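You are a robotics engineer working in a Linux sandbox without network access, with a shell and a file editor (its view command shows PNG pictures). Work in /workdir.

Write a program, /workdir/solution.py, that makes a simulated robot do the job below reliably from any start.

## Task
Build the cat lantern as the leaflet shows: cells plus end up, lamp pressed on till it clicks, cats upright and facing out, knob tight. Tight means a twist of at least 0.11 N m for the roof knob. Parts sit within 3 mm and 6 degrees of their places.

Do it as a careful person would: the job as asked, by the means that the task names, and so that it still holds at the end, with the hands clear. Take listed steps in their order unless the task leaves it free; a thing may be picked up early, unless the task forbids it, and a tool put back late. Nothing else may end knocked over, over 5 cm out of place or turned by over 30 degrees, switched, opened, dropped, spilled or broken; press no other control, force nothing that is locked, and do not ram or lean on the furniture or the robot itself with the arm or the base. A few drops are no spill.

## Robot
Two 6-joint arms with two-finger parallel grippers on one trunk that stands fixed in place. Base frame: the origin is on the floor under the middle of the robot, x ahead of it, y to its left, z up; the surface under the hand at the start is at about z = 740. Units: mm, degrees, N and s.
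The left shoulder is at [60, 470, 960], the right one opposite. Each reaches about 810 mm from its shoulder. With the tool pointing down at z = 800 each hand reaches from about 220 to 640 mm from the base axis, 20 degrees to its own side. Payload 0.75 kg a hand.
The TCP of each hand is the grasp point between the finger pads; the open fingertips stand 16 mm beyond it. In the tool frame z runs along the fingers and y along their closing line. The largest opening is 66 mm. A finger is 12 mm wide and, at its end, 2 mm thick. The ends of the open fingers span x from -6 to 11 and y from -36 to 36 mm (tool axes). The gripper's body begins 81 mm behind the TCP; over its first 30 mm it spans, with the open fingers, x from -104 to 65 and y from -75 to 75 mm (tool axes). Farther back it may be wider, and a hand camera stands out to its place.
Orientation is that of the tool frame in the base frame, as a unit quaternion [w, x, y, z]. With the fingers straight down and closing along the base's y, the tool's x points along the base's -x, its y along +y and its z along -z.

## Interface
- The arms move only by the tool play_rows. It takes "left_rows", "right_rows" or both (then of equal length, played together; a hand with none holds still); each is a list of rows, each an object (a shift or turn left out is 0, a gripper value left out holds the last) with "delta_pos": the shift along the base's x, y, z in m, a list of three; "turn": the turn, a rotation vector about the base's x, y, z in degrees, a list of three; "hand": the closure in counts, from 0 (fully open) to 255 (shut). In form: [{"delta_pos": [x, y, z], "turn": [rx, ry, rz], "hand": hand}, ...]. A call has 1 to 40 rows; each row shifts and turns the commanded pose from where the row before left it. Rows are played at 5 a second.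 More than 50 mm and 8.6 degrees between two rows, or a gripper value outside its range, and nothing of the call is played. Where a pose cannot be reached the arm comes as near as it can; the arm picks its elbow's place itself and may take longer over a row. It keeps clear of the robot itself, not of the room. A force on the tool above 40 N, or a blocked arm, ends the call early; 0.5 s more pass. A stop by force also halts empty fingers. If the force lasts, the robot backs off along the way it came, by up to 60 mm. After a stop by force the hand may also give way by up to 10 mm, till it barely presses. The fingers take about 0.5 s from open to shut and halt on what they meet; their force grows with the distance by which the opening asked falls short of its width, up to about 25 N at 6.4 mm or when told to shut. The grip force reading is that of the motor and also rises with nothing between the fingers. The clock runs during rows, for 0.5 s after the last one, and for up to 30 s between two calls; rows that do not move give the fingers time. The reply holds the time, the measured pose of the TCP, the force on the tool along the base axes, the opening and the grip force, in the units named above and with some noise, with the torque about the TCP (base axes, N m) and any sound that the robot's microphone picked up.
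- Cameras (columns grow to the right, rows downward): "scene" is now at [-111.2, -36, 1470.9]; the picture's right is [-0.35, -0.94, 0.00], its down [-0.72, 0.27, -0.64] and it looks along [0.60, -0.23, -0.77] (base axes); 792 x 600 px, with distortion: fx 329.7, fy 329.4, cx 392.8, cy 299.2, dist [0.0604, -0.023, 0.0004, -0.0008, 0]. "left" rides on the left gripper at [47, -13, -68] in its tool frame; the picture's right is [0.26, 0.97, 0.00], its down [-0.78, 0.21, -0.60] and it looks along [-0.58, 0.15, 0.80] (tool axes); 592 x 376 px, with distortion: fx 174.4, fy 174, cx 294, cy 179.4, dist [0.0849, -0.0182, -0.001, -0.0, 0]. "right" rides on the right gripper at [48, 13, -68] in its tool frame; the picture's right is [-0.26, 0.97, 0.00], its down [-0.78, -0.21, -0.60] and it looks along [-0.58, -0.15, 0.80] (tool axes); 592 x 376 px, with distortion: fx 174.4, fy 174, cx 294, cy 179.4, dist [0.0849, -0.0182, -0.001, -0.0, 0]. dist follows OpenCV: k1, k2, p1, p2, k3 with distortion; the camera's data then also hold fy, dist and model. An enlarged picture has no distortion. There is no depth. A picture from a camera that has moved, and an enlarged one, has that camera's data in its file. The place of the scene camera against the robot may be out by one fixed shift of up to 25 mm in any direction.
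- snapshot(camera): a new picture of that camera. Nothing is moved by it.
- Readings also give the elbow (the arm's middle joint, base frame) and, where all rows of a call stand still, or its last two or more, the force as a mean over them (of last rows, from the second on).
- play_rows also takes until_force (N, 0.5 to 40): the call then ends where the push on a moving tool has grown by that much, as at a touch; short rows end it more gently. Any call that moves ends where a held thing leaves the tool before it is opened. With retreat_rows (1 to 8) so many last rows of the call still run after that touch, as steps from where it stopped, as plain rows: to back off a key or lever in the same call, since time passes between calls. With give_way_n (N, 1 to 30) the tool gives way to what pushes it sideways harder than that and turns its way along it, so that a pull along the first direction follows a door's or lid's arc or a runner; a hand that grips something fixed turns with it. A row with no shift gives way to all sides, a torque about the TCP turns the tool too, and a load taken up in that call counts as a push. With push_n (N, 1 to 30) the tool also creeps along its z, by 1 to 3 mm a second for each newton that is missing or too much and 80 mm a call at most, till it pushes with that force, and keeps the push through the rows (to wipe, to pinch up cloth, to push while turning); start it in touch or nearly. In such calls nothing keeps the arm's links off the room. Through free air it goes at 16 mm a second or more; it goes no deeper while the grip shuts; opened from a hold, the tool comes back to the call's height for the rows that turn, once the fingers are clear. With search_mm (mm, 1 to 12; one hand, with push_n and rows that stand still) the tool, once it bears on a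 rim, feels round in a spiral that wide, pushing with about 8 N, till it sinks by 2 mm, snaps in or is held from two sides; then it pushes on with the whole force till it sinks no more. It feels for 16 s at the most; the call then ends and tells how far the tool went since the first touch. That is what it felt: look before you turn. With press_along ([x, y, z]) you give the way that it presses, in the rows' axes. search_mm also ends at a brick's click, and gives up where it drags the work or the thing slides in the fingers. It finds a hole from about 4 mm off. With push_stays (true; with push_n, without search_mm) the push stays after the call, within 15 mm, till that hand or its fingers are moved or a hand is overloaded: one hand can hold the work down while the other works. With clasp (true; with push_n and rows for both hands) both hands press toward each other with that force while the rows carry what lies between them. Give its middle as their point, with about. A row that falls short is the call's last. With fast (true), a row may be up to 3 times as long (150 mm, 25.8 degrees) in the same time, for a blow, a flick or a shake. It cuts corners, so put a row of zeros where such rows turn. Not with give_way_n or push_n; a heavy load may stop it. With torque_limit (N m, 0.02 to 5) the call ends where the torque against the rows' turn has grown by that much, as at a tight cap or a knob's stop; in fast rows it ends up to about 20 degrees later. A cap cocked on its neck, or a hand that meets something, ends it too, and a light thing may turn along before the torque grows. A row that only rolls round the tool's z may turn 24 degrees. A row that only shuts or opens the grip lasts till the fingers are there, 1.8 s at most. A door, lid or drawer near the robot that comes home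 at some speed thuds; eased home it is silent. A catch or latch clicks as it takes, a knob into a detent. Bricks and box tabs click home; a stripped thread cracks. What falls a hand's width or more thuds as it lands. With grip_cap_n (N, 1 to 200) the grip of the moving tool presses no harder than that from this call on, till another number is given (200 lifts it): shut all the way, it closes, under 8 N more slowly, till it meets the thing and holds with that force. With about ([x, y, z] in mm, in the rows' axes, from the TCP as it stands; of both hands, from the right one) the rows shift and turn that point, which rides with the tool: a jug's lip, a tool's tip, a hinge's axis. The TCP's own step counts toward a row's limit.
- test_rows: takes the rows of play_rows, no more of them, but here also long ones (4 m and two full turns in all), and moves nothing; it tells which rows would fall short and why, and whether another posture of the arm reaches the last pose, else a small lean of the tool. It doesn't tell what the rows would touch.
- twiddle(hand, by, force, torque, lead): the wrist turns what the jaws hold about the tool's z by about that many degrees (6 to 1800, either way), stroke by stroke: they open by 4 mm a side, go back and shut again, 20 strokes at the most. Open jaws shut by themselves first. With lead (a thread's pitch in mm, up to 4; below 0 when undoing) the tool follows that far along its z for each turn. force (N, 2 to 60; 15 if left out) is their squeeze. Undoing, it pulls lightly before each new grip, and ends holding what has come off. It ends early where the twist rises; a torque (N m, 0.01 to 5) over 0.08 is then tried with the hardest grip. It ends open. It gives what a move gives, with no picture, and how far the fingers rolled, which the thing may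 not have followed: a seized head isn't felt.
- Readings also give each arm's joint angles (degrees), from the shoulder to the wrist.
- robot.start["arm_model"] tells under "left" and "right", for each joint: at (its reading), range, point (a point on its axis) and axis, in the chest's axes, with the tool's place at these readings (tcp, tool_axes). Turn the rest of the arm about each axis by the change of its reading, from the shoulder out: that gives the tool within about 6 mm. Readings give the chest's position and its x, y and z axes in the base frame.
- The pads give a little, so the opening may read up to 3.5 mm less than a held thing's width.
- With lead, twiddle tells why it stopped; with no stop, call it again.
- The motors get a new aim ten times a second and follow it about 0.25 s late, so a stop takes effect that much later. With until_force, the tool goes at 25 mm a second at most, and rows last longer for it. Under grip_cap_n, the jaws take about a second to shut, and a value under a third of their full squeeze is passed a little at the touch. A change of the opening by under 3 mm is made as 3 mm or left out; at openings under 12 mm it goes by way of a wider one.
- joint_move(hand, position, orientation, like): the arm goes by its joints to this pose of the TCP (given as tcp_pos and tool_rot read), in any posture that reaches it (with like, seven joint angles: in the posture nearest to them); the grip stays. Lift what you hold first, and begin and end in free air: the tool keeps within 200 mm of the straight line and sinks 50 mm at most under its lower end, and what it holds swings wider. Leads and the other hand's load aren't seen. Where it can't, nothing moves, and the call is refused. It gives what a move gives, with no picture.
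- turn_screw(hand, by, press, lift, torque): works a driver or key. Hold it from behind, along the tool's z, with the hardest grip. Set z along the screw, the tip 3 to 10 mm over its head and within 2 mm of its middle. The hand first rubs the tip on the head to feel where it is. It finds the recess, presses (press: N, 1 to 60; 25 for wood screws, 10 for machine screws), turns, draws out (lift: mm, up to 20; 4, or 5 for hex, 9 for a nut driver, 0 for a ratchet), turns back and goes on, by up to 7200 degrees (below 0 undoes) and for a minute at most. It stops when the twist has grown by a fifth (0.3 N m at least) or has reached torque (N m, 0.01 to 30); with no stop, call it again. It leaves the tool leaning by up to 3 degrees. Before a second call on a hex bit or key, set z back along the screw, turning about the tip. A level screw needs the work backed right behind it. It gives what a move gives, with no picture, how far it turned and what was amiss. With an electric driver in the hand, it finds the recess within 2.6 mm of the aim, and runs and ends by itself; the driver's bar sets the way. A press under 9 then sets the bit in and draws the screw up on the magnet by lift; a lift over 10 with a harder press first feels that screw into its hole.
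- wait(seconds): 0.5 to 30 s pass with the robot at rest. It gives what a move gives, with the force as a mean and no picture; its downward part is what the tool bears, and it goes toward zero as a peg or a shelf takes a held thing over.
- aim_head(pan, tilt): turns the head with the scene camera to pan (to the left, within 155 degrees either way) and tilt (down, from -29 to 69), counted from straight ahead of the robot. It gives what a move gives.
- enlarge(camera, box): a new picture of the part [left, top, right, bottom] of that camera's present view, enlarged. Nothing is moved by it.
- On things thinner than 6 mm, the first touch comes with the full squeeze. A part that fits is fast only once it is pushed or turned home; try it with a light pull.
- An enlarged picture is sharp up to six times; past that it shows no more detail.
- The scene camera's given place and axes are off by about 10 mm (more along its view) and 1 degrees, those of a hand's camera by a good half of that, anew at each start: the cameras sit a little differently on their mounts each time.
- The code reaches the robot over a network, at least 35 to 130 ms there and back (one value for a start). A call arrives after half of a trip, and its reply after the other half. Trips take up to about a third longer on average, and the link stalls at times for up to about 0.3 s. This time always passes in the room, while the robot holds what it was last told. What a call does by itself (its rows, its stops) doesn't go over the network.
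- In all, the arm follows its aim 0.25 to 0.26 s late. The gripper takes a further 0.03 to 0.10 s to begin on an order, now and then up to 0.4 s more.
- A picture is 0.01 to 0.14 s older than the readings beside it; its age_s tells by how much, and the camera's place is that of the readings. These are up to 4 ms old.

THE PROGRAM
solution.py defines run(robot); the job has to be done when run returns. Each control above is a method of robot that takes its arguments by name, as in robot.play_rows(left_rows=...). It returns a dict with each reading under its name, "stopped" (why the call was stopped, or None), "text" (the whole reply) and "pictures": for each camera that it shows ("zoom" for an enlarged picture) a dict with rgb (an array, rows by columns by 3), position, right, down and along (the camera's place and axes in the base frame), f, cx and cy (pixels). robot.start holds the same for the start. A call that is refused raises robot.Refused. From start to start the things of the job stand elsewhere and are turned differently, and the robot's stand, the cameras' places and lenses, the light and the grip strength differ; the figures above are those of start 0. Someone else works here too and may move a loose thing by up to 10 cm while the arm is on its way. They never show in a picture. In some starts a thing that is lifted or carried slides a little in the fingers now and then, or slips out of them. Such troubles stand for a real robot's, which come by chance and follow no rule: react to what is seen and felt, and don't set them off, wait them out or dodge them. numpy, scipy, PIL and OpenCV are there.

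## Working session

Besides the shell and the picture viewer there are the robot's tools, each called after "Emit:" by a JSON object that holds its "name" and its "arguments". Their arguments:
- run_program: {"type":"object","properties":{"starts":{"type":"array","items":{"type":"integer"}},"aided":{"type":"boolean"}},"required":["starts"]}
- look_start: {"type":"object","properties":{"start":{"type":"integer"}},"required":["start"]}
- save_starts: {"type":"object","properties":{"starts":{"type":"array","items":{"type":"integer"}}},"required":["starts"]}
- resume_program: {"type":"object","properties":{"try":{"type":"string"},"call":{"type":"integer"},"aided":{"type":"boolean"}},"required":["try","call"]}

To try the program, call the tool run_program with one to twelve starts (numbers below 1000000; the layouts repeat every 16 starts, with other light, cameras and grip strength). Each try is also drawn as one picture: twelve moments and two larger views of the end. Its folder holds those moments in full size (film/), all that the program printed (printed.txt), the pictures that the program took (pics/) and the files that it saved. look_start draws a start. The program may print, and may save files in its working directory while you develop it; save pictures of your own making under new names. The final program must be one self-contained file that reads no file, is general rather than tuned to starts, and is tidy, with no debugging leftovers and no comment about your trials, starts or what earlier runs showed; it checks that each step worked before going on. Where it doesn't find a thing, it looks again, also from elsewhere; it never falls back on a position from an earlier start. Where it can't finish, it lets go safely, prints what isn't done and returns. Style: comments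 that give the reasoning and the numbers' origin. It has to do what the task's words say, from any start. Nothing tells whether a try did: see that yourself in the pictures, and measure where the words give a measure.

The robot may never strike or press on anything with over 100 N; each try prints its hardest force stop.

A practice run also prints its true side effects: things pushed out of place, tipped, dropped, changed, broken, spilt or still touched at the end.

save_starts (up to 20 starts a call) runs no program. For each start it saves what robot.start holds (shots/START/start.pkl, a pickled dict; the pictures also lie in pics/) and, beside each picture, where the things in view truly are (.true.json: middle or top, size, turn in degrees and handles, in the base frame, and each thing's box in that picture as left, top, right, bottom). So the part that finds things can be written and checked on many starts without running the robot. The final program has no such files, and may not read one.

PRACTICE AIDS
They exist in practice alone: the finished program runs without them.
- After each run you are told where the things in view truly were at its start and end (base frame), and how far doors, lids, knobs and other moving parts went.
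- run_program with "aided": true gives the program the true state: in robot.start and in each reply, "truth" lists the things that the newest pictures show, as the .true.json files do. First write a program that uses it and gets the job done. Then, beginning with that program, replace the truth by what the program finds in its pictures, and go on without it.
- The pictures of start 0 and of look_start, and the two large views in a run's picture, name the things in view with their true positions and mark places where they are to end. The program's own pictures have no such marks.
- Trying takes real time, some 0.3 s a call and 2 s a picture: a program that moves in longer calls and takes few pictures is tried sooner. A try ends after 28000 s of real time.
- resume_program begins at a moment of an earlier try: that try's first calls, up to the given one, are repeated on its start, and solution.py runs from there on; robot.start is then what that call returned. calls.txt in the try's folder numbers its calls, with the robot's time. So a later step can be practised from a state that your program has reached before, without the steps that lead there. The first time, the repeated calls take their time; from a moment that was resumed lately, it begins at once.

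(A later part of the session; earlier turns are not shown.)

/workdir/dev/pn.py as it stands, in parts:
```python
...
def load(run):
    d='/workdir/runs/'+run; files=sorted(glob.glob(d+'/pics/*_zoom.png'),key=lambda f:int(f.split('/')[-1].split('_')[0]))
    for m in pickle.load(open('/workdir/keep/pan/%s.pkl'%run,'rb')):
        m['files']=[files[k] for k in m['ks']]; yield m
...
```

View /workdir/pics/last0.png

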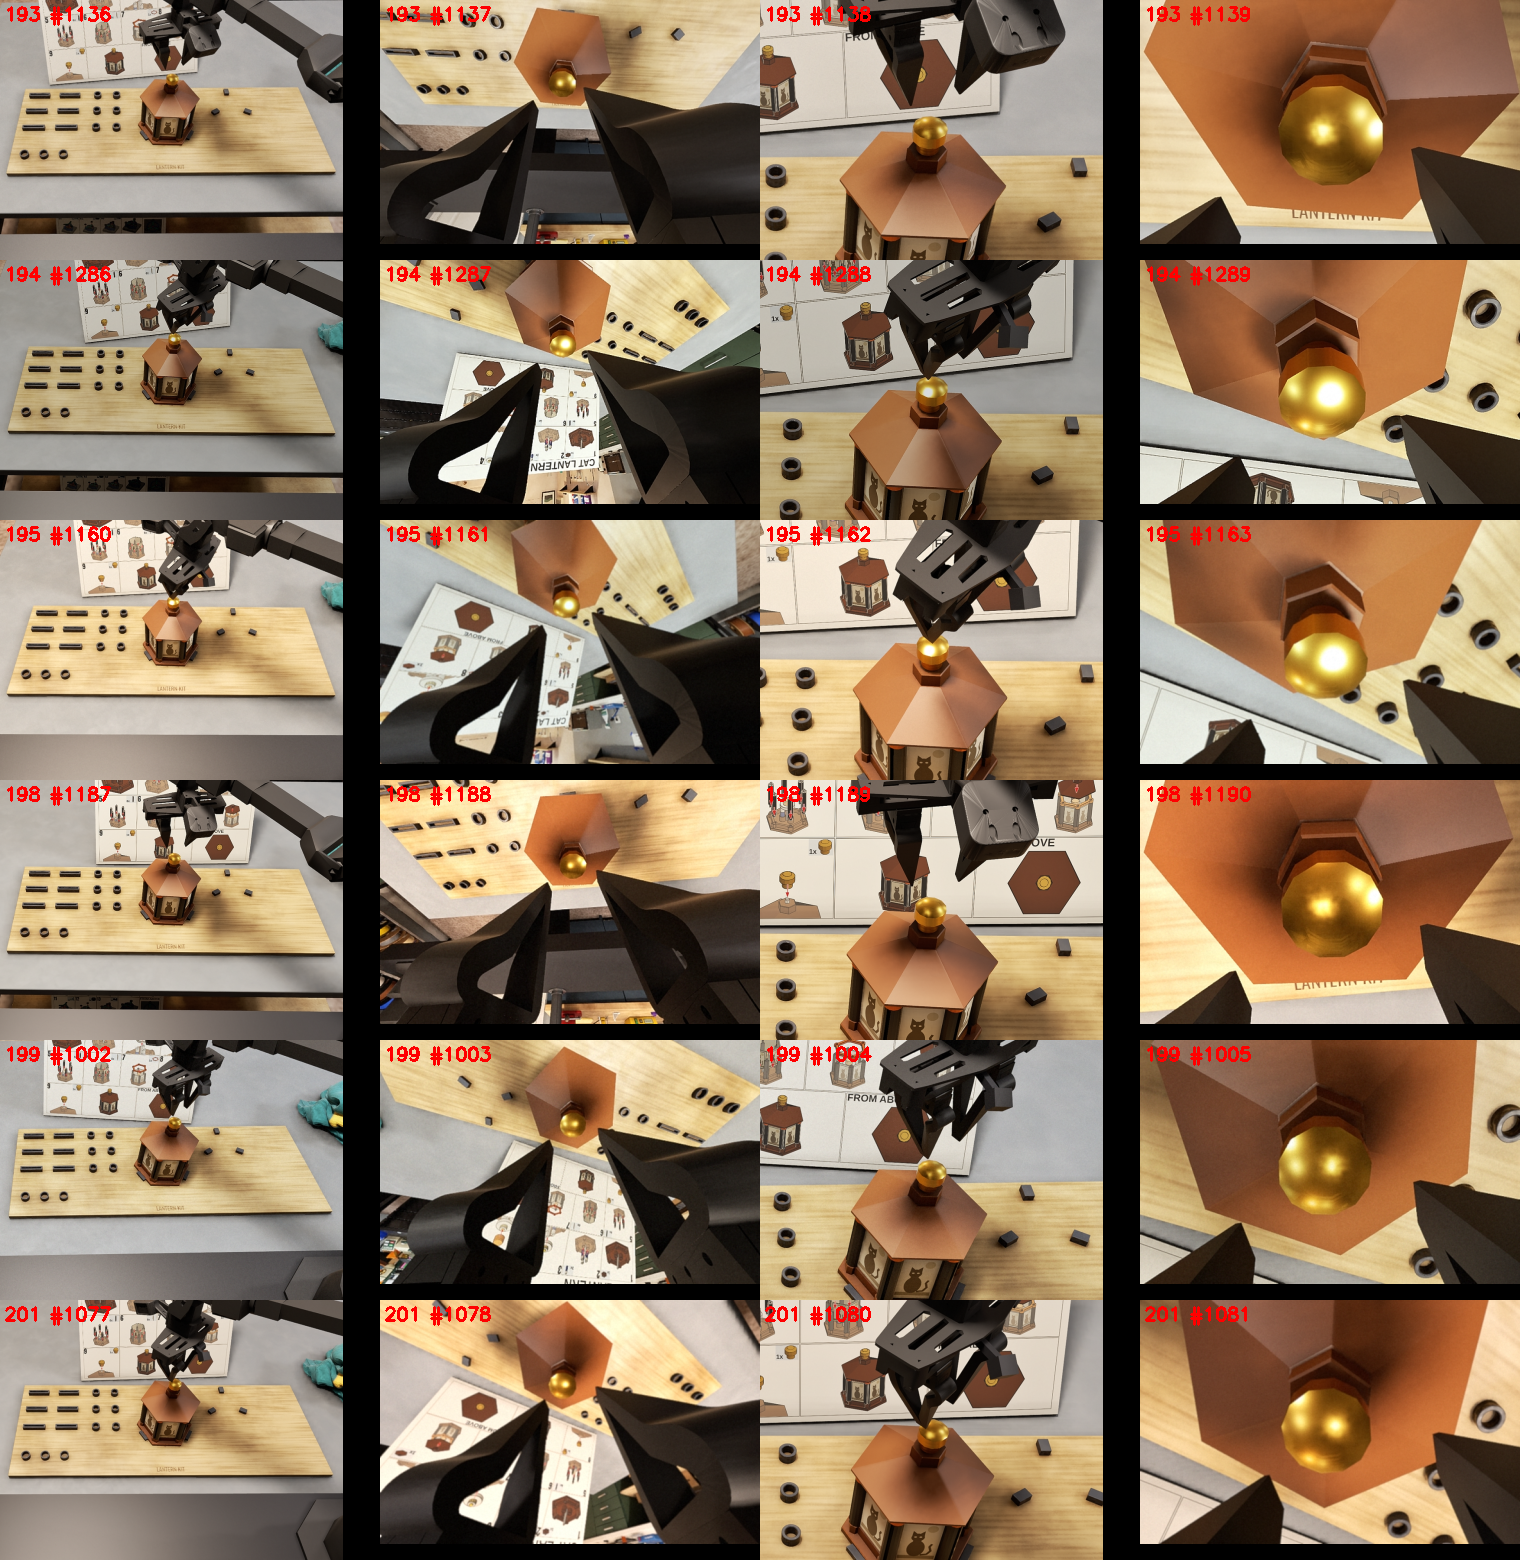

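View /workdir/pics/last1.png

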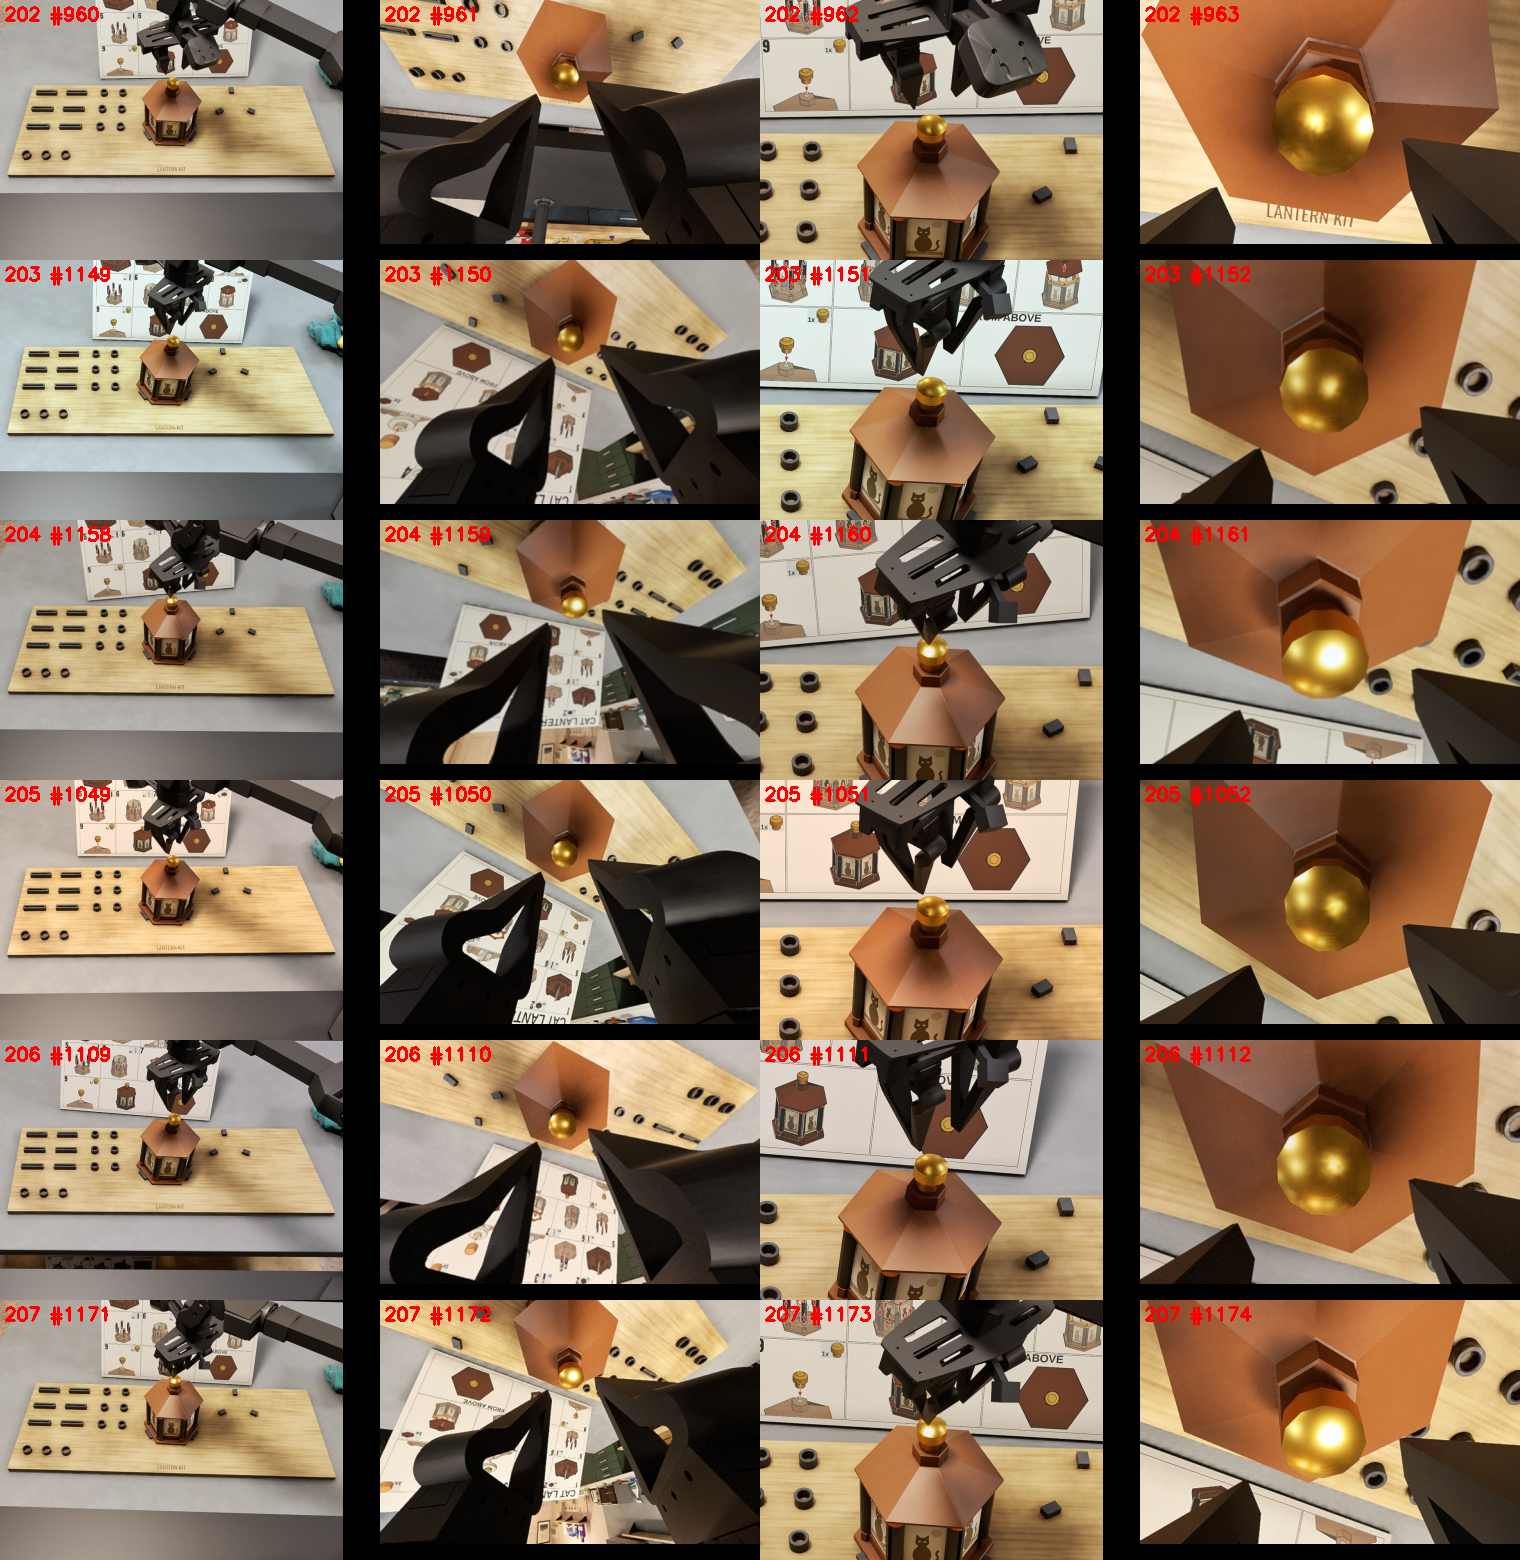

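```bash
cd /workdir && cat runs/029_start193/pics/1136_zoom.json; echo; cat runs/029_start193/pics/1139_zoom.json; echo; ls runs/029_start193/pics | sed 's/^[0-9]*_//' | sort | uniq -c; grep -n "^def \|^class \|    def " solution.py | sed -n 1,260p | awk -F'[ (]+' '{printf "%s%s ", $1, ($2=="def"?$3:$2)}'; echo; sed -n '/^def run/,$p' solution.py
```

```text
{"position": [-104.3, 0.1, 1471.3], "right": [0.0013, -1.0, 0.0], "down": [-0.767, -0.001, -0.6416], "along": [0.6416, 0.0009, -0.767], "f": 856.2, "cx": 272.9, "cy": 277.3, "age_s": 0.034}
{"position": [538.5, -133.2, 1032.2], "right": [-0.004, -0.9995, -0.0308], "down": [-0.7826, -0.0161, 0.6224], "along": [-0.6226, 0.0266, -0.7821], "f": 713.1, "cx": 333.2, "cy": 401.1, "age_s": 0.031}
      1 left.json
      1 left.png
      1 right.json
      1 right.png
      1 scene.json
      1 scene.png
    525 zoom.json
    525 zoom.png
33:defunit 37:defturn 42:defturn_of 46:defpose 53:defat 57:definv 62:defcarry 66:defnudged 70:defchange_of 76:defshifted 80:defspread 85:deftransfer 93:defheading 97:defbearing 101:defwrapped 105:defangle_between 111:classShape: 114:__init__ 122:moved 126:around 130:defjoined 135:defloft 158:defpolygon 162:defslab 166:defrectangle 170:deflathe 174:defblock 197:deftriangle 203:defrib 251:defbox 255:deffinger 278:classFrame: 281:__init__ 284:place 287:rides_on 290:attach 295:classView: 298:__init__ 309:freeze 315:pixels 319:project 322:rays 326:on_level 332:inside 335:read 340:edge_distances 352:surfaces 366:covered 378:cast 395:classOutline: 398:__init__ 437:motion 451:candidates 469:agreement 477:defblock_diagonal 484:defsearch 518:deffit 555:defdrawn_flat 570:defcontrast 578:defboard_offsets 603:defregister 637:defabout 646:defchain 658:defleverage 664:defjoints_for 677:defroom_in_joints 681:defweight_on_joints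 705:defquaternion_pose 709:defcamera_pose 714:classArm: 717:__init__ 737:reading 740:read 753:update 760:wrist 765:base 768:tool_at 772:joints 775:camera_at 781:tool_doubt 785:calibrate 801:shift 807:anchor 813:lag 821:command_for 825:lose_track 831:learn 849:follow 869:send 887:swing 903:slide 910:grip 919:defsprinkled 938:defhand_points 944:classRoom: 949:__init__ 960:height 969:clearance 973:clear 979:takes_hand 996:defpinches 1005:defby_the_edges 1011:classKind: 1019:__init__ 1029:classPart 1036:__init__ 1041:hold 1045:middle 1085:defkit_in_holders 1103:defdoubt_at 1109:defsightings 1116:defhues 1122:defshown 1130:defnote_light 1139:defcolour_match 1160:defcat_likeness 1174:defstray_spots 1196:defcoloured 1204:defguesses 1234:defslid_to_edges 1253:defrests 1262:defoverlap 1268:defends_agreement 1277:deffind_slide 1287:deffind_spin 1298:defrating 1315:defidentify 1347:classTrouble 1351:defpointing 1356:defaround 1361:classBench: 1364:__init__ 1373:other 1376:solids 1379:room 1383:look 1399:rest_joints 1403:rest 1407:berths 1423:route 1431:moved 1460:get_clear 1468:travel 1479:find_board 1500:find_leaflet 1508:calibrate 1534:vantage 1553:covers 1557:known 1561:locate_tool 1577:follow_board 1597:overview 1614:go_to_see 1624:close_in 1628:hidden 1637:near_view 1643:views_from_above 1653:search 1665:is_new 1668:take 1696:find 1706:measure 1725:agreement 1775:defopened 1780:defstrain 1792:defeffort 1815:defheadroom 1821:defpick_efforts 1830:defletting_down 1835:defplace_efforts 1843:defparking 1855:defbest_of 1860:defhands_apart 1867:classWays: 1870:__init__ 1889:relay 1895:cost 1904:meeting 1942:defin_order 1958:defchoose 1981:defscrewed 1986:defstroke 1998:defbest_stroke 2000:merit 2018:classLost 2021:__init__ 2026:defdoubt_in_hand 2032:defguided 2043:defnearest_turn 2048:defsits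 2058:classBuilder: 2061:__init__ 2065:holder 2070:check_held 2074:measure_held 2086:take 2124:come_near 2132:pick 2142:let_go 2147:hand_over 2161:set_down 2170:read_cat 2192:guides 2197:lower 2201:aim 2206:reached 2209:sink 2216:in_line 2224:goes_in 2231:goes_home 2258:check_seated 2274:bring 2302:clicked 2305:snap_lamp 2334:turn_knob 2340:wring_knob 2354:tighten_knob 2378:shun 2384:note_fall 2390:seek 2402:recover 2418:advance 2442:fill 2454:survey 2463:build 2476:withdraw 2494:defrun 
def run(robot):
    builder = Builder(robot)
    try:
        builder.build()
        print('The lantern is built.')
    except (Trouble, robot.Refused) as trouble:
        print(f'Stopped: {trouble}.  Not done:', ', '.join(builder.undone))
    builder.withdraw()
```

```bash
cd /workdir && sed -n '/^class Build/,$p' solution.py | head -420
```

```text
class Builder:
    """Takes the parts one by one to their seats, and checks each move by sight and touch."""

    def __init__(self, robot):
        self.bench = Bench(robot)
        self.undone = [kind.name for kind, seats in STEPS for _ in seats] + ['tightening the knob']

    def holder(self, part):
        """The arm whose fingers still hold a part.  The pads give by up to 3.5 mm, on the thin panels by 1.2."""
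        return next((arm for arm in self.bench.arms
                     if part.parent is arm.tool and arm.width > max(part.width - 5, 0.8)), None)

    def check_held(self, part):
        if self.holder(part) is None:
            raise Lost(part)

    def measure_held(self, arm, part, bearers=(), focus=None):
        """Measures a part in the hand: first as if it had stayed put, then as if it had slid."""
        self.check_held(part)
        guesses = [(part.T, doubt_in_hand(part, *doubt)) for doubt in ((0.7, 0.8), (2, 4), (5, 14))]
        if norm(change_of(part.gripped, part.T)) > 3:
            # A slide that was seen from a poor side may not have been one.
            guesses.append((part.gripped, doubt_in_hand(part, 1, 1.5)))
        if not self.bench.measure(arm, part, guesses, bearers, focus):
            raise Trouble(f'the {part.kind.name} cannot be made out in the hand')
        if norm(change_of(guesses[0][0], part.T)[3:]) > 15:
            raise Trouble(f'the {part.kind.name} has turned in the fingers')

    def take(self, arm, part, grip, width, most=200):
        """With the open hand BACK mm from a part: measures it, reaches for it and shuts the fingers.

        Returns the part's pose in the tool's frame.
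        """
        cov = part.cov
        for last in (False, False, True):
            if not self.bench.measure(arm, part, [(part.T, cov), (part.T, 9 * cov)]):
                raise Lost(part)
            miss = change_of(arm.tool.T, part.place() @ grip @ at(z=-BACK))
            if norm(miss[:3]) > 20 or norm(miss[3:]) > 15:
                raise Trouble(f'the {part.kind.name} has moved')
            if last or norm(miss[:2]) < 2.5 and norm(miss[3:]) < 4:
                break
            arm.slide(part.place() @ grip @ at(z=-BACK))
        goal = part.place() @ grip
        arm.slide(goal @ at(z=-14), 8)
        ahead = np.zeros(3)
        for slack in (1.4, 1.4, 1.7, 2, 2.5, 3):
            stopped = arm.slide(goal @ pose(ahead), 8, free=False)['stopped']
            miss = change_of(goal, arm.tool.T)
            if stopped or norm(miss[:3]) < slack:
                break
            # About half of a miss is chance.  The rest is made up for, but by too little to press hard.
            ahead = np.clip(ahead - miss[:3] / 2, -4, 4)
        if norm(miss[:3]) < 3:
            if part.kind is PANELS and width > 10:
                # A flat panel offers 3 mm of edge, so the tips feel for the ground; and it must not buckle.
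                arm.slide(goal @ pose(ahead + Z * 2), 2, free=False, push=2)
                miss, most = change_of(goal, arm.tool.T), 8
            arm.grip(0, most)
            if max(width - 4, 0.8) < arm.width < width + 1.5:
                # The pads centre the part and square it to themselves.
                return inv(nudged(grip, miss * [1, 0, 1, 0, 1, 0]))
            arm.grip(opened(width))
        arm.slide(goal @ at(z=-BACK), free=False)
        raise Trouble(f'the fingers did not get hold of the {part.kind.name}')

    def come_near(self, arm, T, width):
        """Brings an arm's open hand BACK mm from a tool pose, with the other arm out of the way."""
        self.bench.rest(self.bench.other(arm))
        # The fingers may still be beside the last part's top.
        self.bench.get_clear(arm)
        arm.grip(opened(width))
        self.bench.travel(arm, arm.joints(T @ at(z=-BACK)))

    def pick(self, part, arm, grip, width):
        """Takes a part and lifts it clear of its neighbours."""
        self.come_near(arm, part.T @ grip, width)
        part.cov = doubt_at(part, (2, 2, 0.7), (1.5, 1.5, 3))
        held = self.take(arm, part, grip, width)
        rise = headroom(part.kind, part.T, self.bench.room([part]))
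        part.hold(arm, held, width)
        arm.slide(shifted(arm.tool.T, Z * rise), 7)
        self.check_held(part)

    def let_go(self, arm, part):
        arm.grip(opened(part.width))
        part.attach(None)
        arm.slide(arm.tool.T @ at(z=-BACK), 8, free=False)

    def hand_over(self, giver, part, meeting, grip, width):
        """Passes a part to the other hand.  The giver opens only once the taker has hold of it."""
        bench, taker = self.bench, self.bench.other(giver)
        bench.travel(giver, giver.joints(meeting))
        self.measure_held(giver, part)
        taker.grip(opened(width))
        bench.travel(taker, taker.joints(part.place() @ grip @ at(z=-BACK)))
        part.cov = doubt_at(part, 1.5, 0.7)
        held = self.take(taker, part, grip, width)
        giver.grip(opened(part.width))
        part.hold(taker, held, width)
        giver.slide(giver.tool.T @ at(z=-BACK - 20), 10)
        self.measure_held(taker, part)

    def set_down(self, arm, part, spot):
        """Stands a held part on the board, pressing lightly so that it surely bears there."""
        self.bench.travel(arm, arm.joints(shifted(spot, Z * 25) @ inv(part.T)))
        self.measure_held(arm, part)
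        arm.slide(shifted(spot, Z * 5) @ inv(part.T), 6)
        arm.slide(shifted(spot, -Z) @ inv(part.T), 2, free=False, push=1)
        self.let_go(arm, part)
        part.T = at(*part.T[:2, 3], 0, bearing(part.T[:3, 0]))

    def read_cat(self, arm, panel):
        """Shows a held panel's faces to the scene camera, and turns its frame to match the cat."""
        bench = self.bench
        point = np.array([-100, bench.deck.T[1, 3] + 120 * arm.sign, 200])
        toward = unit(bench.eye.T[:3, 3] - point)
        turns = pointing(*np.mgrid[0:360:20, 0:121:15, 0:360:20].reshape(3, -1))
        joints = arm.joints(pose(point - turns @ carry(panel.T, PANEL.middle), turns))
        # The hand has to stay beside the panel or behind it.
        costs = strain(arm, joints) + np.where(turns[..., 2] @ toward > -0.4, 0, np.inf)
        for face in (panel.T[:3, 0], -panel.T[:3, 0]):
            k = np.argmin(costs + (angle_between(turns @ face, toward) / 20) ** 2)
            bench.travel(arm, joints[k])
            self.measure_held(arm, panel)
            view = bench.look(None, carry(panel.place(), panel.points))
            others = [thing for thing in bench.solids() if thing is not panel]
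            likeness = [cat_likeness(view, Part(PANELS, panel.place() @ flip), others) for flip in FLIPS]
            if max(likeness) > 0.55:
                panel.hold(arm, panel.T @ FLIPS[np.argmax(likeness)], panel.width)
                panel.unread = False
                return
        raise Trouble('the cat on a panel cannot be made out')

    def guides(self, kind, seat):
        """The seated parts that guide a part to this seat."""
        return [p for p in self.bench.parts
                if p.kind is kind.bearer and norm((p.seat - seat)[:2, 3]) < kind.shape.radius]

    def lower(self, arm, part, seat, drop):
        """Brings a held part over its seat and lets it down, feeling and looking whether it goes in."""
        bench, kind, ahead, touches = self.bench, part.kind, np.zeros(3), 0

        def aim(height):
            """The pictures may be a millimetre off; so after two vain touches the aim goes round at that distance."""
            aside = heading(137 * touches) * (touches > 1 and kind is not KNOBS)
            return shifted(guided(seat, self.guides(kind, seat), height), Z * height + aside)

        def reached():
            return (part.place() - seat)[2, 3]

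        def sink(height, pace, push=0):
            """Goes toward a height over the seat; returns the height that the part has reached."""
            free = min(height, reached()) > kind.entry + 2
            arm.slide(shifted(aim(height), ahead * (height < kind.entry + 2)) @ inv(part.T), pace, free, push)
            self.check_held(part)
            return reached()

        def in_line(slack):
            """Looks at the part's lower end, and tells whether it is within slack mm of its way down."""
            lowest = carry(part.place(), part.points[part.points[:, 2] < 8])
            focus = np.r_[lowest, around(carry(seat, Z * kind.entry), 16)]
            self.measure_held(arm, part, self.guides(kind, seat), focus)
            miss = change_of(aim(reached()), part.place())
            return norm(miss[:2]) < slack and norm(miss[3:]) < 4

        def goes_in():
            """Each move strays by half a millimetre, so a few light pushes also feel round for the way in."""
            if sink(kind.caught + 0.5, 2) < kind.caught:
                return True
            ahead[:2] = np.clip(ahead[:2] + (aim(kind.caught) - part.place())[:2, 3] / 2, -2, 2)
            return any(sink(kind.caught + 1.5 - push, 2, push) < kind.caught for push in (2, 3, 4))

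        def goes_home():
            """A part that sticks deep in its guides slides on when it is let go; near their top it would fall out."""
            bottom = kind.proud + drop
            for height in (*np.arange(kind.caught - 9, bottom + 6, -18), bottom):
                if sink(height, 4) > height + 6:
                    return reached() < kind.caught - 12
            for push in () if drop else (2, 5):
                if sink(bottom - 1, 2, push) < bottom + 1:
                    break
            return True

        rise = max(headroom(kind, seat, bench.room()), kind.entry + 8) + 6
        bench.travel(arm, arm.joints(aim(rise) @ inv(part.T)))
        self.measure_held(arm, part, self.guides(kind, seat))
        for _ in range(7):
            # The thread takes the knob at a touch, and it would then lift the roof; so it is only shifted.
            hooked = touches * (kind is KNOBS)
            sink(kind.caught if hooked else kind.entry + 5, 6)
            if hooked or in_line(2.5):
                if (goes_in() and in_line(1.8 + hooked / 3 if kind is KNOBS else 3)
                        and reached() < kind.caught + 1.5 and goes_home()):
                    return
                touches += 1
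                bench.follow_board()
        sink(rise, 6)
        raise Trouble(f'the {kind.name} does not go into its seat')

    def check_seated(self, arm, part, seat, height):
        """Measures a part that was let go: first as if it sat right, this high over its seat, then as if it did not."""
        self.bench.follow_board()
        guide = guided(seat, self.guides(part.kind, seat), 0)
        guesses = [(shifted(guide, Z * (height + rise - 1)), spread((shift, shift, rise), angle))
                   for shift, rise, angle in ((0.6, 1, 1), (2, 8, 5))]
        seen = self.bench.measure(arm, part, guesses)
        if not (seen and sits(part, seat)):
            # Between its neighbours little of it may show, so it gets a look from a better side.
            arm = self.bench.close_in(part)
            seen = self.bench.measure(arm, part, guesses) if arm else seen
        if not seen:
            raise Lost(part)
        if not sits(part, seat):
            raise Trouble(f'the {part.kind.name} does not sit right')

    def bring(self, part, ways):
        """Takes a held part to its seat, or to a spot on the way; by the other hand where that is better."""
        bench, kind = self.bench, part.kind
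        for more in (1, 0, 0, 0):
            self.check_held(part)
            arm, grip = self.holder(part), inv(part.T)
            bench.rest(bench.other(arm))
            if part.unread and part.width < 10:
                return self.read_cat(arm, part)
            direct, (_, k, d) = best_of(place_efforts(arm, bench.room(), kind, ways.seat, grip[None], part.width))
            relayed, stop = best_of(ways.relay(arm, grip[None], part.width))
            passing = ways.meeting(arm, grip, part.width, more) if min(direct, relayed) > PASSING else (np.inf,)
            if passing[0] < min(direct, relayed):
                self.hand_over(arm, part, *passing[1:])
            elif relayed < direct:
                return self.set_down(arm, part, ways.spots[stop[0]] @ kind.turns[stop[2]])
            elif np.isfinite(direct):
                seat = ways.seat @ kind.turns[k]
                self.lower(arm, part, seat, kind.drops[d])
                if kind is KNOBS:
                    # It hangs loosely on the stud's end till the thread has taken it.
                    self.turn_knob(arm, part.place()[:3, 3], -1)
                self.let_go(arm, part)
                return self.check_seated(arm, part, seat, kind.proud)
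            else:
                break
        raise Trouble(f'no hand can bring the {kind.name} to its place')

    def clicked(self):
        return any(word in sound for arm in self.bench.arms for sound in arm.sounds for word in ('snap', 'click'))

    def snap_lamp(self, lamp, seat):
        """Presses ever harder on the lamp's disc, with a fingertip on each side of its boss, till it clicks."""
        bench = self.bench
        # The disc is 8 mm thick, and the tips stand 16 mm beyond the TCP.
        turns = np.array([pointing(azimuth, tilt, roll - azimuth) for tilt in (0, 2, 4, 7, 11)
                          for azimuth in range(0, 360, 30 if tilt else 360) for roll in range(0, 360, 15)])
        poses = pose(carry(lamp.T, Z * 8) - turns @ [PINCH[0], 0, 16], turns)
        moves = [(0, 0, True), (0, BACK, True)]
        costs = np.array([effort(arm, bench.room([lamp]), poses, 16, moves) for arm in bench.arms])
        cost, (a, k) = best_of(costs + angle_between(turns[..., 2], -Z) / 2)
        if np.isinf(cost):
            raise Trouble('no hand reaches the lamp from above')
        arm, before = bench.arms[a], lamp.T
        self.come_near(arm, poses[k], 16)
        if not bench.measure(arm, lamp, [(lamp.T, spread((0.7, 0.7, 1.5), 1))]):
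            raise Lost(lamp)
        touch = shifted(poses[k], (lamp.T - before)[:3, 3])
        arm.slide(touch @ at(z=-14), 8)
        arm.slide(touch, 4, free=False)
        # Push fits take up to 45 N.
        for force in range(16, 49, 4):
            stopped = arm.follow([arm.joints(touch @ at(z=1))] * 4, False, force)['stopped']
            if stopped or self.clicked():
                break
        arm.slide(touch @ at(z=-BACK), 8, free=False)
        self.check_seated(arm, lamp, seat, 0)
        if not self.clicked() and (force < 36 or (lamp.T - seat)[2, 3] > LAMPS.proud / 2):
            raise Trouble('the lamp does not click home')

    def turn_knob(self, arm, axis, way):
        """Turns the held knob by one stroke, pushing lightly; returns whether it has met the roof."""
        path = stroke(arm, axis, arm.tool.T, way)
        stopped = len(path) and arm.follow(path, False, 3, torque_limit=0.1 if way < 0 else 0.5)['stopped']
        return bool(stopped) or arm.twist > 0.1

    def wring_knob(self, arm, axis):
        """Turns the held knob on by single degrees, pressing the roof into the frame; returns whether it is tight."""
        twists = []
        for q in arm.joints(screwed(arm.tool.T, axis, -np.arange(25))):
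            arm.send([arm.command_for(q, push=5)])
            twists.append(arm.twist)
            # The wrist's friction adds about 0.06 N m to a reading and its noise 0.03, so a mean of
            # 0.22 over three readings is safely over the 0.11 that is asked.
            if sum(twists[-3:]) > 3 * 0.22:
                # The twist has taken the roof to the end of its play.  Unpressed, it follows back to the middle.
                arm.follow(arm.joints(screwed(arm.tool.T, axis, np.arange(1, 4))), False)
                return True
        return False

    def tighten_knob(self, knob):
        """Screws the knob down, stroke by stroke: some six turns.  The last degrees get a grip of their own."""
        bench, way, down, knob.width = self.bench, -1, False, KNOBS.widths[0]
        for _ in range(45):
            knob.T, knob.cov = at(*knob.T[:3, 3]), spread((0.7, 0.7, 1), 1)
            try:
                arm, grip = best_stroke(bench, knob, way, down)
                self.come_near(arm, knob.T @ grip, knob.width)
                # At 12 N the pads slip on the knob at under 0.2 N m, which spares the thread.
                held = self.take(arm, knob, grip, knob.width, 200 if down or way > 0 else 12)
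                axis, height = (arm.tool.T @ held)[:3, 3], (knob.T - knob.seat)[2, 3]
                tight = down and self.wring_knob(arm, axis)
                down = not down and (self.turn_knob(arm, axis, way) or height < 0.7) and way < 0
                self.let_go(arm, knob)
                # If it is tight but high, it or the roof is askew, and it is backed off by a stroke.
                way = 1 if tight else -1
                if tight:
                    self.check_seated(arm, knob, knob.seat, 0)
                    if (knob.T - knob.seat)[2, 3] < 2:
                        return
            except Trouble:
                self.shun()
        raise Trouble('the knob does not get tight')

    def shun(self):
        """Has the arms keep away from the postures in which they last worked."""
        for arm in self.bench.arms:
            if arm.goal is not None and norm(arm.goal - self.bench.rest_joints(arm)) > 0:
                arm.shunned.append(arm.goal)

    def note_fall(self, part):
        """Takes a part that has slipped to lie straight below."""
        points = carry(part.place(), part.points)
        fall = max((points[:, 2] - self.bench.room().height(points)).min(), 0)
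        part.parent, part.T = None, shifted(part.place(), -Z * fall)

    def seek(self, lost, seat):
        """Finds a part anew: where it was, in its seat, back in its holder, or anywhere else."""
        bench, kind = self.bench, lost.kind
        bench.parts.remove(lost)
        hints = [Part(kind, T) for T in (lost.T, shifted(seat, Z * kind.proud), lost.home) if T is not None]
        if kind is PANELS:
            # A panel that tips in its rack leans by about 40 degrees over an end of the slot.
            hints += [Part(kind, pose(carry(lost.home, PANEL.middle) + [0, 16.5 * side, 5.5], turn(X * -40 * side))
                           @ pose(-PANEL.middle)) for side in (1, -1)]
        part, = bench.find([kind], hints)
        part.home, part.astray, part.unread = lost.home, True, kind is PANELS

    def recover(self, trouble, seat):
        """Readies another try, in other postures.  What has slipped or been moved is sought anew."""
        self.shun()
        lost = trouble.part if isinstance(trouble, Lost) and not self.holder(trouble.part) else None
        for arm in self.bench.arms:
            for part in self.bench.parts:
                if part.parent is arm.tool and not self.holder(part):
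                    # The fingers may have shut again on a thin end of it.
                    arm.grip(opened(part.width))
                    self.note_fall(part)
                    lost = part
        for arm in self.bench.arms:
            self.bench.get_clear(arm)
        if lost:
            self.seek(lost, seat)

    def advance(self, ordered):
        """Takes a part a stage nearer to the first of these seats; returns whether it is there and fast."""
        bench, kind, seat = self.bench, ordered[0].kind, ordered[0].seat
        spare = [p for p in bench.parts if p.kind is kind and p.seat is None]
        astray = [p for p in spare if p.astray]
        for part in astray:
            if part.parent is None and sits(part, seat):
                if kind is LAMPS and not self.clicked():
                    self.snap_lamp(part, seat)
                part.seat, part.astray = nearest_turn(part, seat), False
                return True
        ways = Ways(bench, kind, seat, bench.room(astray), parking(bench, kind) if kind.stands else [])
        part = next((p for p in astray if p.parent), None)
        if part is None:
            # A part that has strayed goes first, unless it is hemmed in till others are gone.
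            plans = [ways] + ordered[1:]
            choice = astray and choose(bench, plans, astray) or choose(bench, plans, spare)
            if not choice:
                raise Trouble(f'no hand can bring a {kind.name} to its place')
            part, *how = choice
            self.pick(part, *how)
        self.bring(part, ways)
        return False

    def fill(self, ordered):
        """Puts a part in the first of these seats, in as many stages and tries as that takes, up to 16."""
        reason = Trouble(f'a {ordered[0].kind.name} does not get to its seat')
        for _ in range(16):
            try:
                if self.advance(ordered):
                    return
            except Trouble as trouble:
                reason = trouble
                self.recover(trouble, ordered[0].seat)
        raise reason

    def survey(self):
        """Finds the board, calibrates both arms against it, and finds the parts that have no fixed place."""
        bench = self.bench
        bench.find_board()
        for arm in bench.arms:
            bench.calibrate(arm)
            bench.rest(arm)
        bench.find([CELLS, CELLS, CELLS, LAMPS, DIFFUSERS, ROOFS, KNOBS])

    def build(self):
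        bench = self.bench
        self.survey()
        for kind, seats in STEPS:
            ordered = in_order(bench, kind, seats)
            while ordered:
                self.fill(ordered)
                ordered.pop(0)
                self.undone.remove(kind.name)
                for arm in bench.arms:
                    arm.shunned.clear()
        self.tighten_knob(next(part for part in bench.parts if part.kind is KNOBS))

    def withdraw(self):
        """Sets down what is still held, on a free spot if that can be reached, and clears the hands."""
```

```bash
cd /workdir && sed -n '/^CELLS/,/^STEPS/p' solution.py | head -50; cat > /tmp/base.py <<'EOF'
import sys, glob, os, json, cv2, numpy as np
BASE = {193:(490,-130),194:(490,-80),195:(440,-30),198:(489,-130),199:(440,-230),201:(390,-180),202:(390,-30),203:(439,-130),204:(440,-30),205:(440,-130),206:(489,-180),207:(440,-30)}
def pics(n):
    out = []
    for f in sorted(glob.glob(f'runs/029_start{n}/pics/*_zoom.json'), key=lambda f: int(os.path.basename(f).split('_')[0])):
        j = json.load(open(f)); j['file'] = f[:-4] + 'png'; j['n'] = int(os.path.basename(f).split('_')[0])
        j['scene'] = j['position'][2] > 1400
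        out.append(j)
    return out
def proj(j, p):
    d = np.array(p, float) - j['position']
    z = d @ j['along']
    return np.array([j['cx'] + j['f'] * (d @ j['right']) / z, j['cy'] + j['f'] * (d @ j['down']) / z]), j['f'] / z
def crop(j, p, r, size):
    im = cv2.imread(j['file']); c, s = proj(j, p)
    k = size / (2 * r * s)
    M = np.array([[k, 0, size / 2 - k * c[0]], [0, k, size / 2 - k * c[1]]])
    o = cv2.warpAffine(im, M, (size, size), flags=cv2.INTER_CUBIC)
    cv2.putText(o, f"{j['file'].split('start')[1][:3]} #{j['n']}", (2, 14), 0, 0.5, (0, 0, 255), 2)
    return o
def sheet(ims, cols, name):
    while len(ims) % cols: ims.append(np.zeros_like(ims[0]))
    cv2.imwrite(name, np.vstack([np.hstack(ims[i:i+cols]) for i in range(0, len(ims), cols)]))
if __name__ == '__main__':
    n = int(sys.argv[1]); p = (*BASE[n], 805)
    ims = []
    for j in pics(n):
        c, s = proj(j, p)
        if j['scene'] and s > 1.4 and 60 < c[0] < 700 and 40 < c[1] < 560:
            ims.append(crop(j, p, 60, 150))
    print(len(ims)); sheet(ims[:60], 10, 'pics/a.png')
EOF
python /tmp/base.py 193
```

```text
CELLS = Kind('cell', CELL, 24, [(UP, [0]), (Y * 90, range(0, 360, 15))],
             [g for z in (41, 25, 10) for g in pinches(Z * z, 14, ALL_ROUND)]
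             + pinches(Z * 45, 14, range(-15, 16, 5), cost=1), 18, 14.2)
LAMPS = Kind('lamp', LAMP, 24, [(UP, [0]), (Y * 148, range(0, 360, 30))],
             [g for tilt in FROM_ABOVE for g in pinches(Z * (15 + abs(tilt) / 16), 20, [tilt])]
             + pinches(Z * 6.3, 46, ALL_ROUND, cost=2), 7, 3.4, proud=1.3)
DIFFUSERS = Kind('diffuser', DIFFUSER, 24, [(UP, [0]), (Y * 180, [0]), (Y * 90, range(0, 360, 20))],
                 pinches(Z * 9, 27, ALL_ROUND), 11.3, 6.5, LAMPS)
POSTS = Kind('post', POST, 3, [(Y * 90, range(0, 360, 12)), (UP, [0])],
             [g for z in (74, 50, 26) for g in pinches(Z * z, 17, ALL_ROUND, range(0, 120, 15))], 12, 7.9)
PANELS = Kind('panel', PANEL, 1, [(Y * 90, range(0, 180, 12))],
              [g for y, z in ((0, 61), (-12, 62), (12, 62), (-14, 44), (14, 44), (-14, 26), (14, 26))
               for g in pinches(Y * y + Z * z, 3, ALL_ROUND + [-52, -37, -22, 22, 37, 52], (90, -90), abs(y) / 30)]
              + [g for side in (1, -1) for lean in FROM_ABOVE for g in by_the_edges(side, lean)],
              79.1, 69, POSTS, drops=(0, 8, 16))
FRAMES = Kind('top frame', FRAME, 6, [(UP, range(0, 60, 5))],
              pinches(X * CORNER * np.cos(30 * RAD) + Z * 5.5, 10, FROM_ABOVE, (90, -90)), 7, 2.5, POSTS)
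ROOFS = Kind('roof', ROOF, 6, [(UP, range(0, 60, 5))], pinches(Z * 41.5, 27.7, FROM_ABOVE, [30]), 6.5, 2.8, FRAMES)
KNOBS = Kind('knob', KNOB, 24, [(UP, [0]), (Y * 180, [0]), (Y * 90, range(0, 360, 20)), (Y * 68, range(0, 360, 20))],
             pinches(KNOB_RIM, 26.6, ALL_ROUND), 9.3, 9, ROOFS, proud=7.5)

# The leaflet's steps: the parts' poses in the finished lantern.  A panel's cat is on its -x face.
STEPS = [(CELLS, [at(yaw=120 * k) @ at(CUP, 0, 8.5) for k in range(3)]),
93
```

View /workdir/pics/a.png

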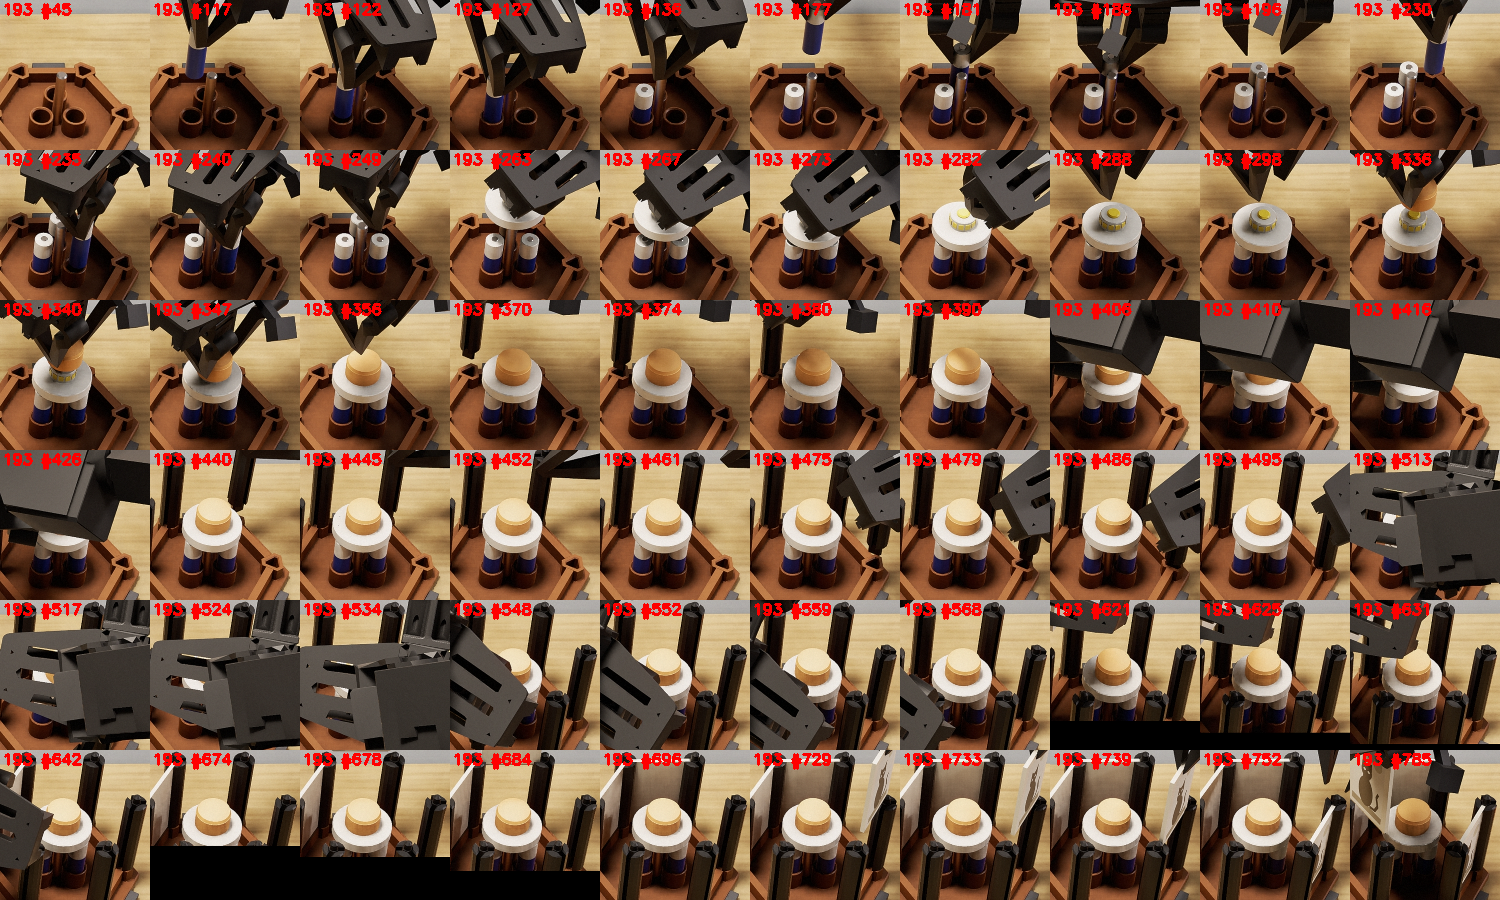

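```bash
cd /workdir && cat > /tmp/cells.py <<'EOF'
import sys; sys.path.insert(0, '/tmp')
from base import *
ns = [n for n in BASE if n != 193]
for part, group in enumerate((ns[:6], ns[6:])):
    ims = []
    for n in group:
        p = (*BASE[n], 808); row = []
        for j in pics(n):
            c, s = proj(j, p)
            if j['scene'] and s > 1.4 and 60 < c[0] < 700 and 40 < c[1] < 560:
                row.append(j)
        ims += [crop(j, p, 48, 128) for j in row[4:28]]
    sheet(ims, 12, f'pics/cells{part}.png')
EOF
python /tmp/cells.py
```

```text
(no output)
```

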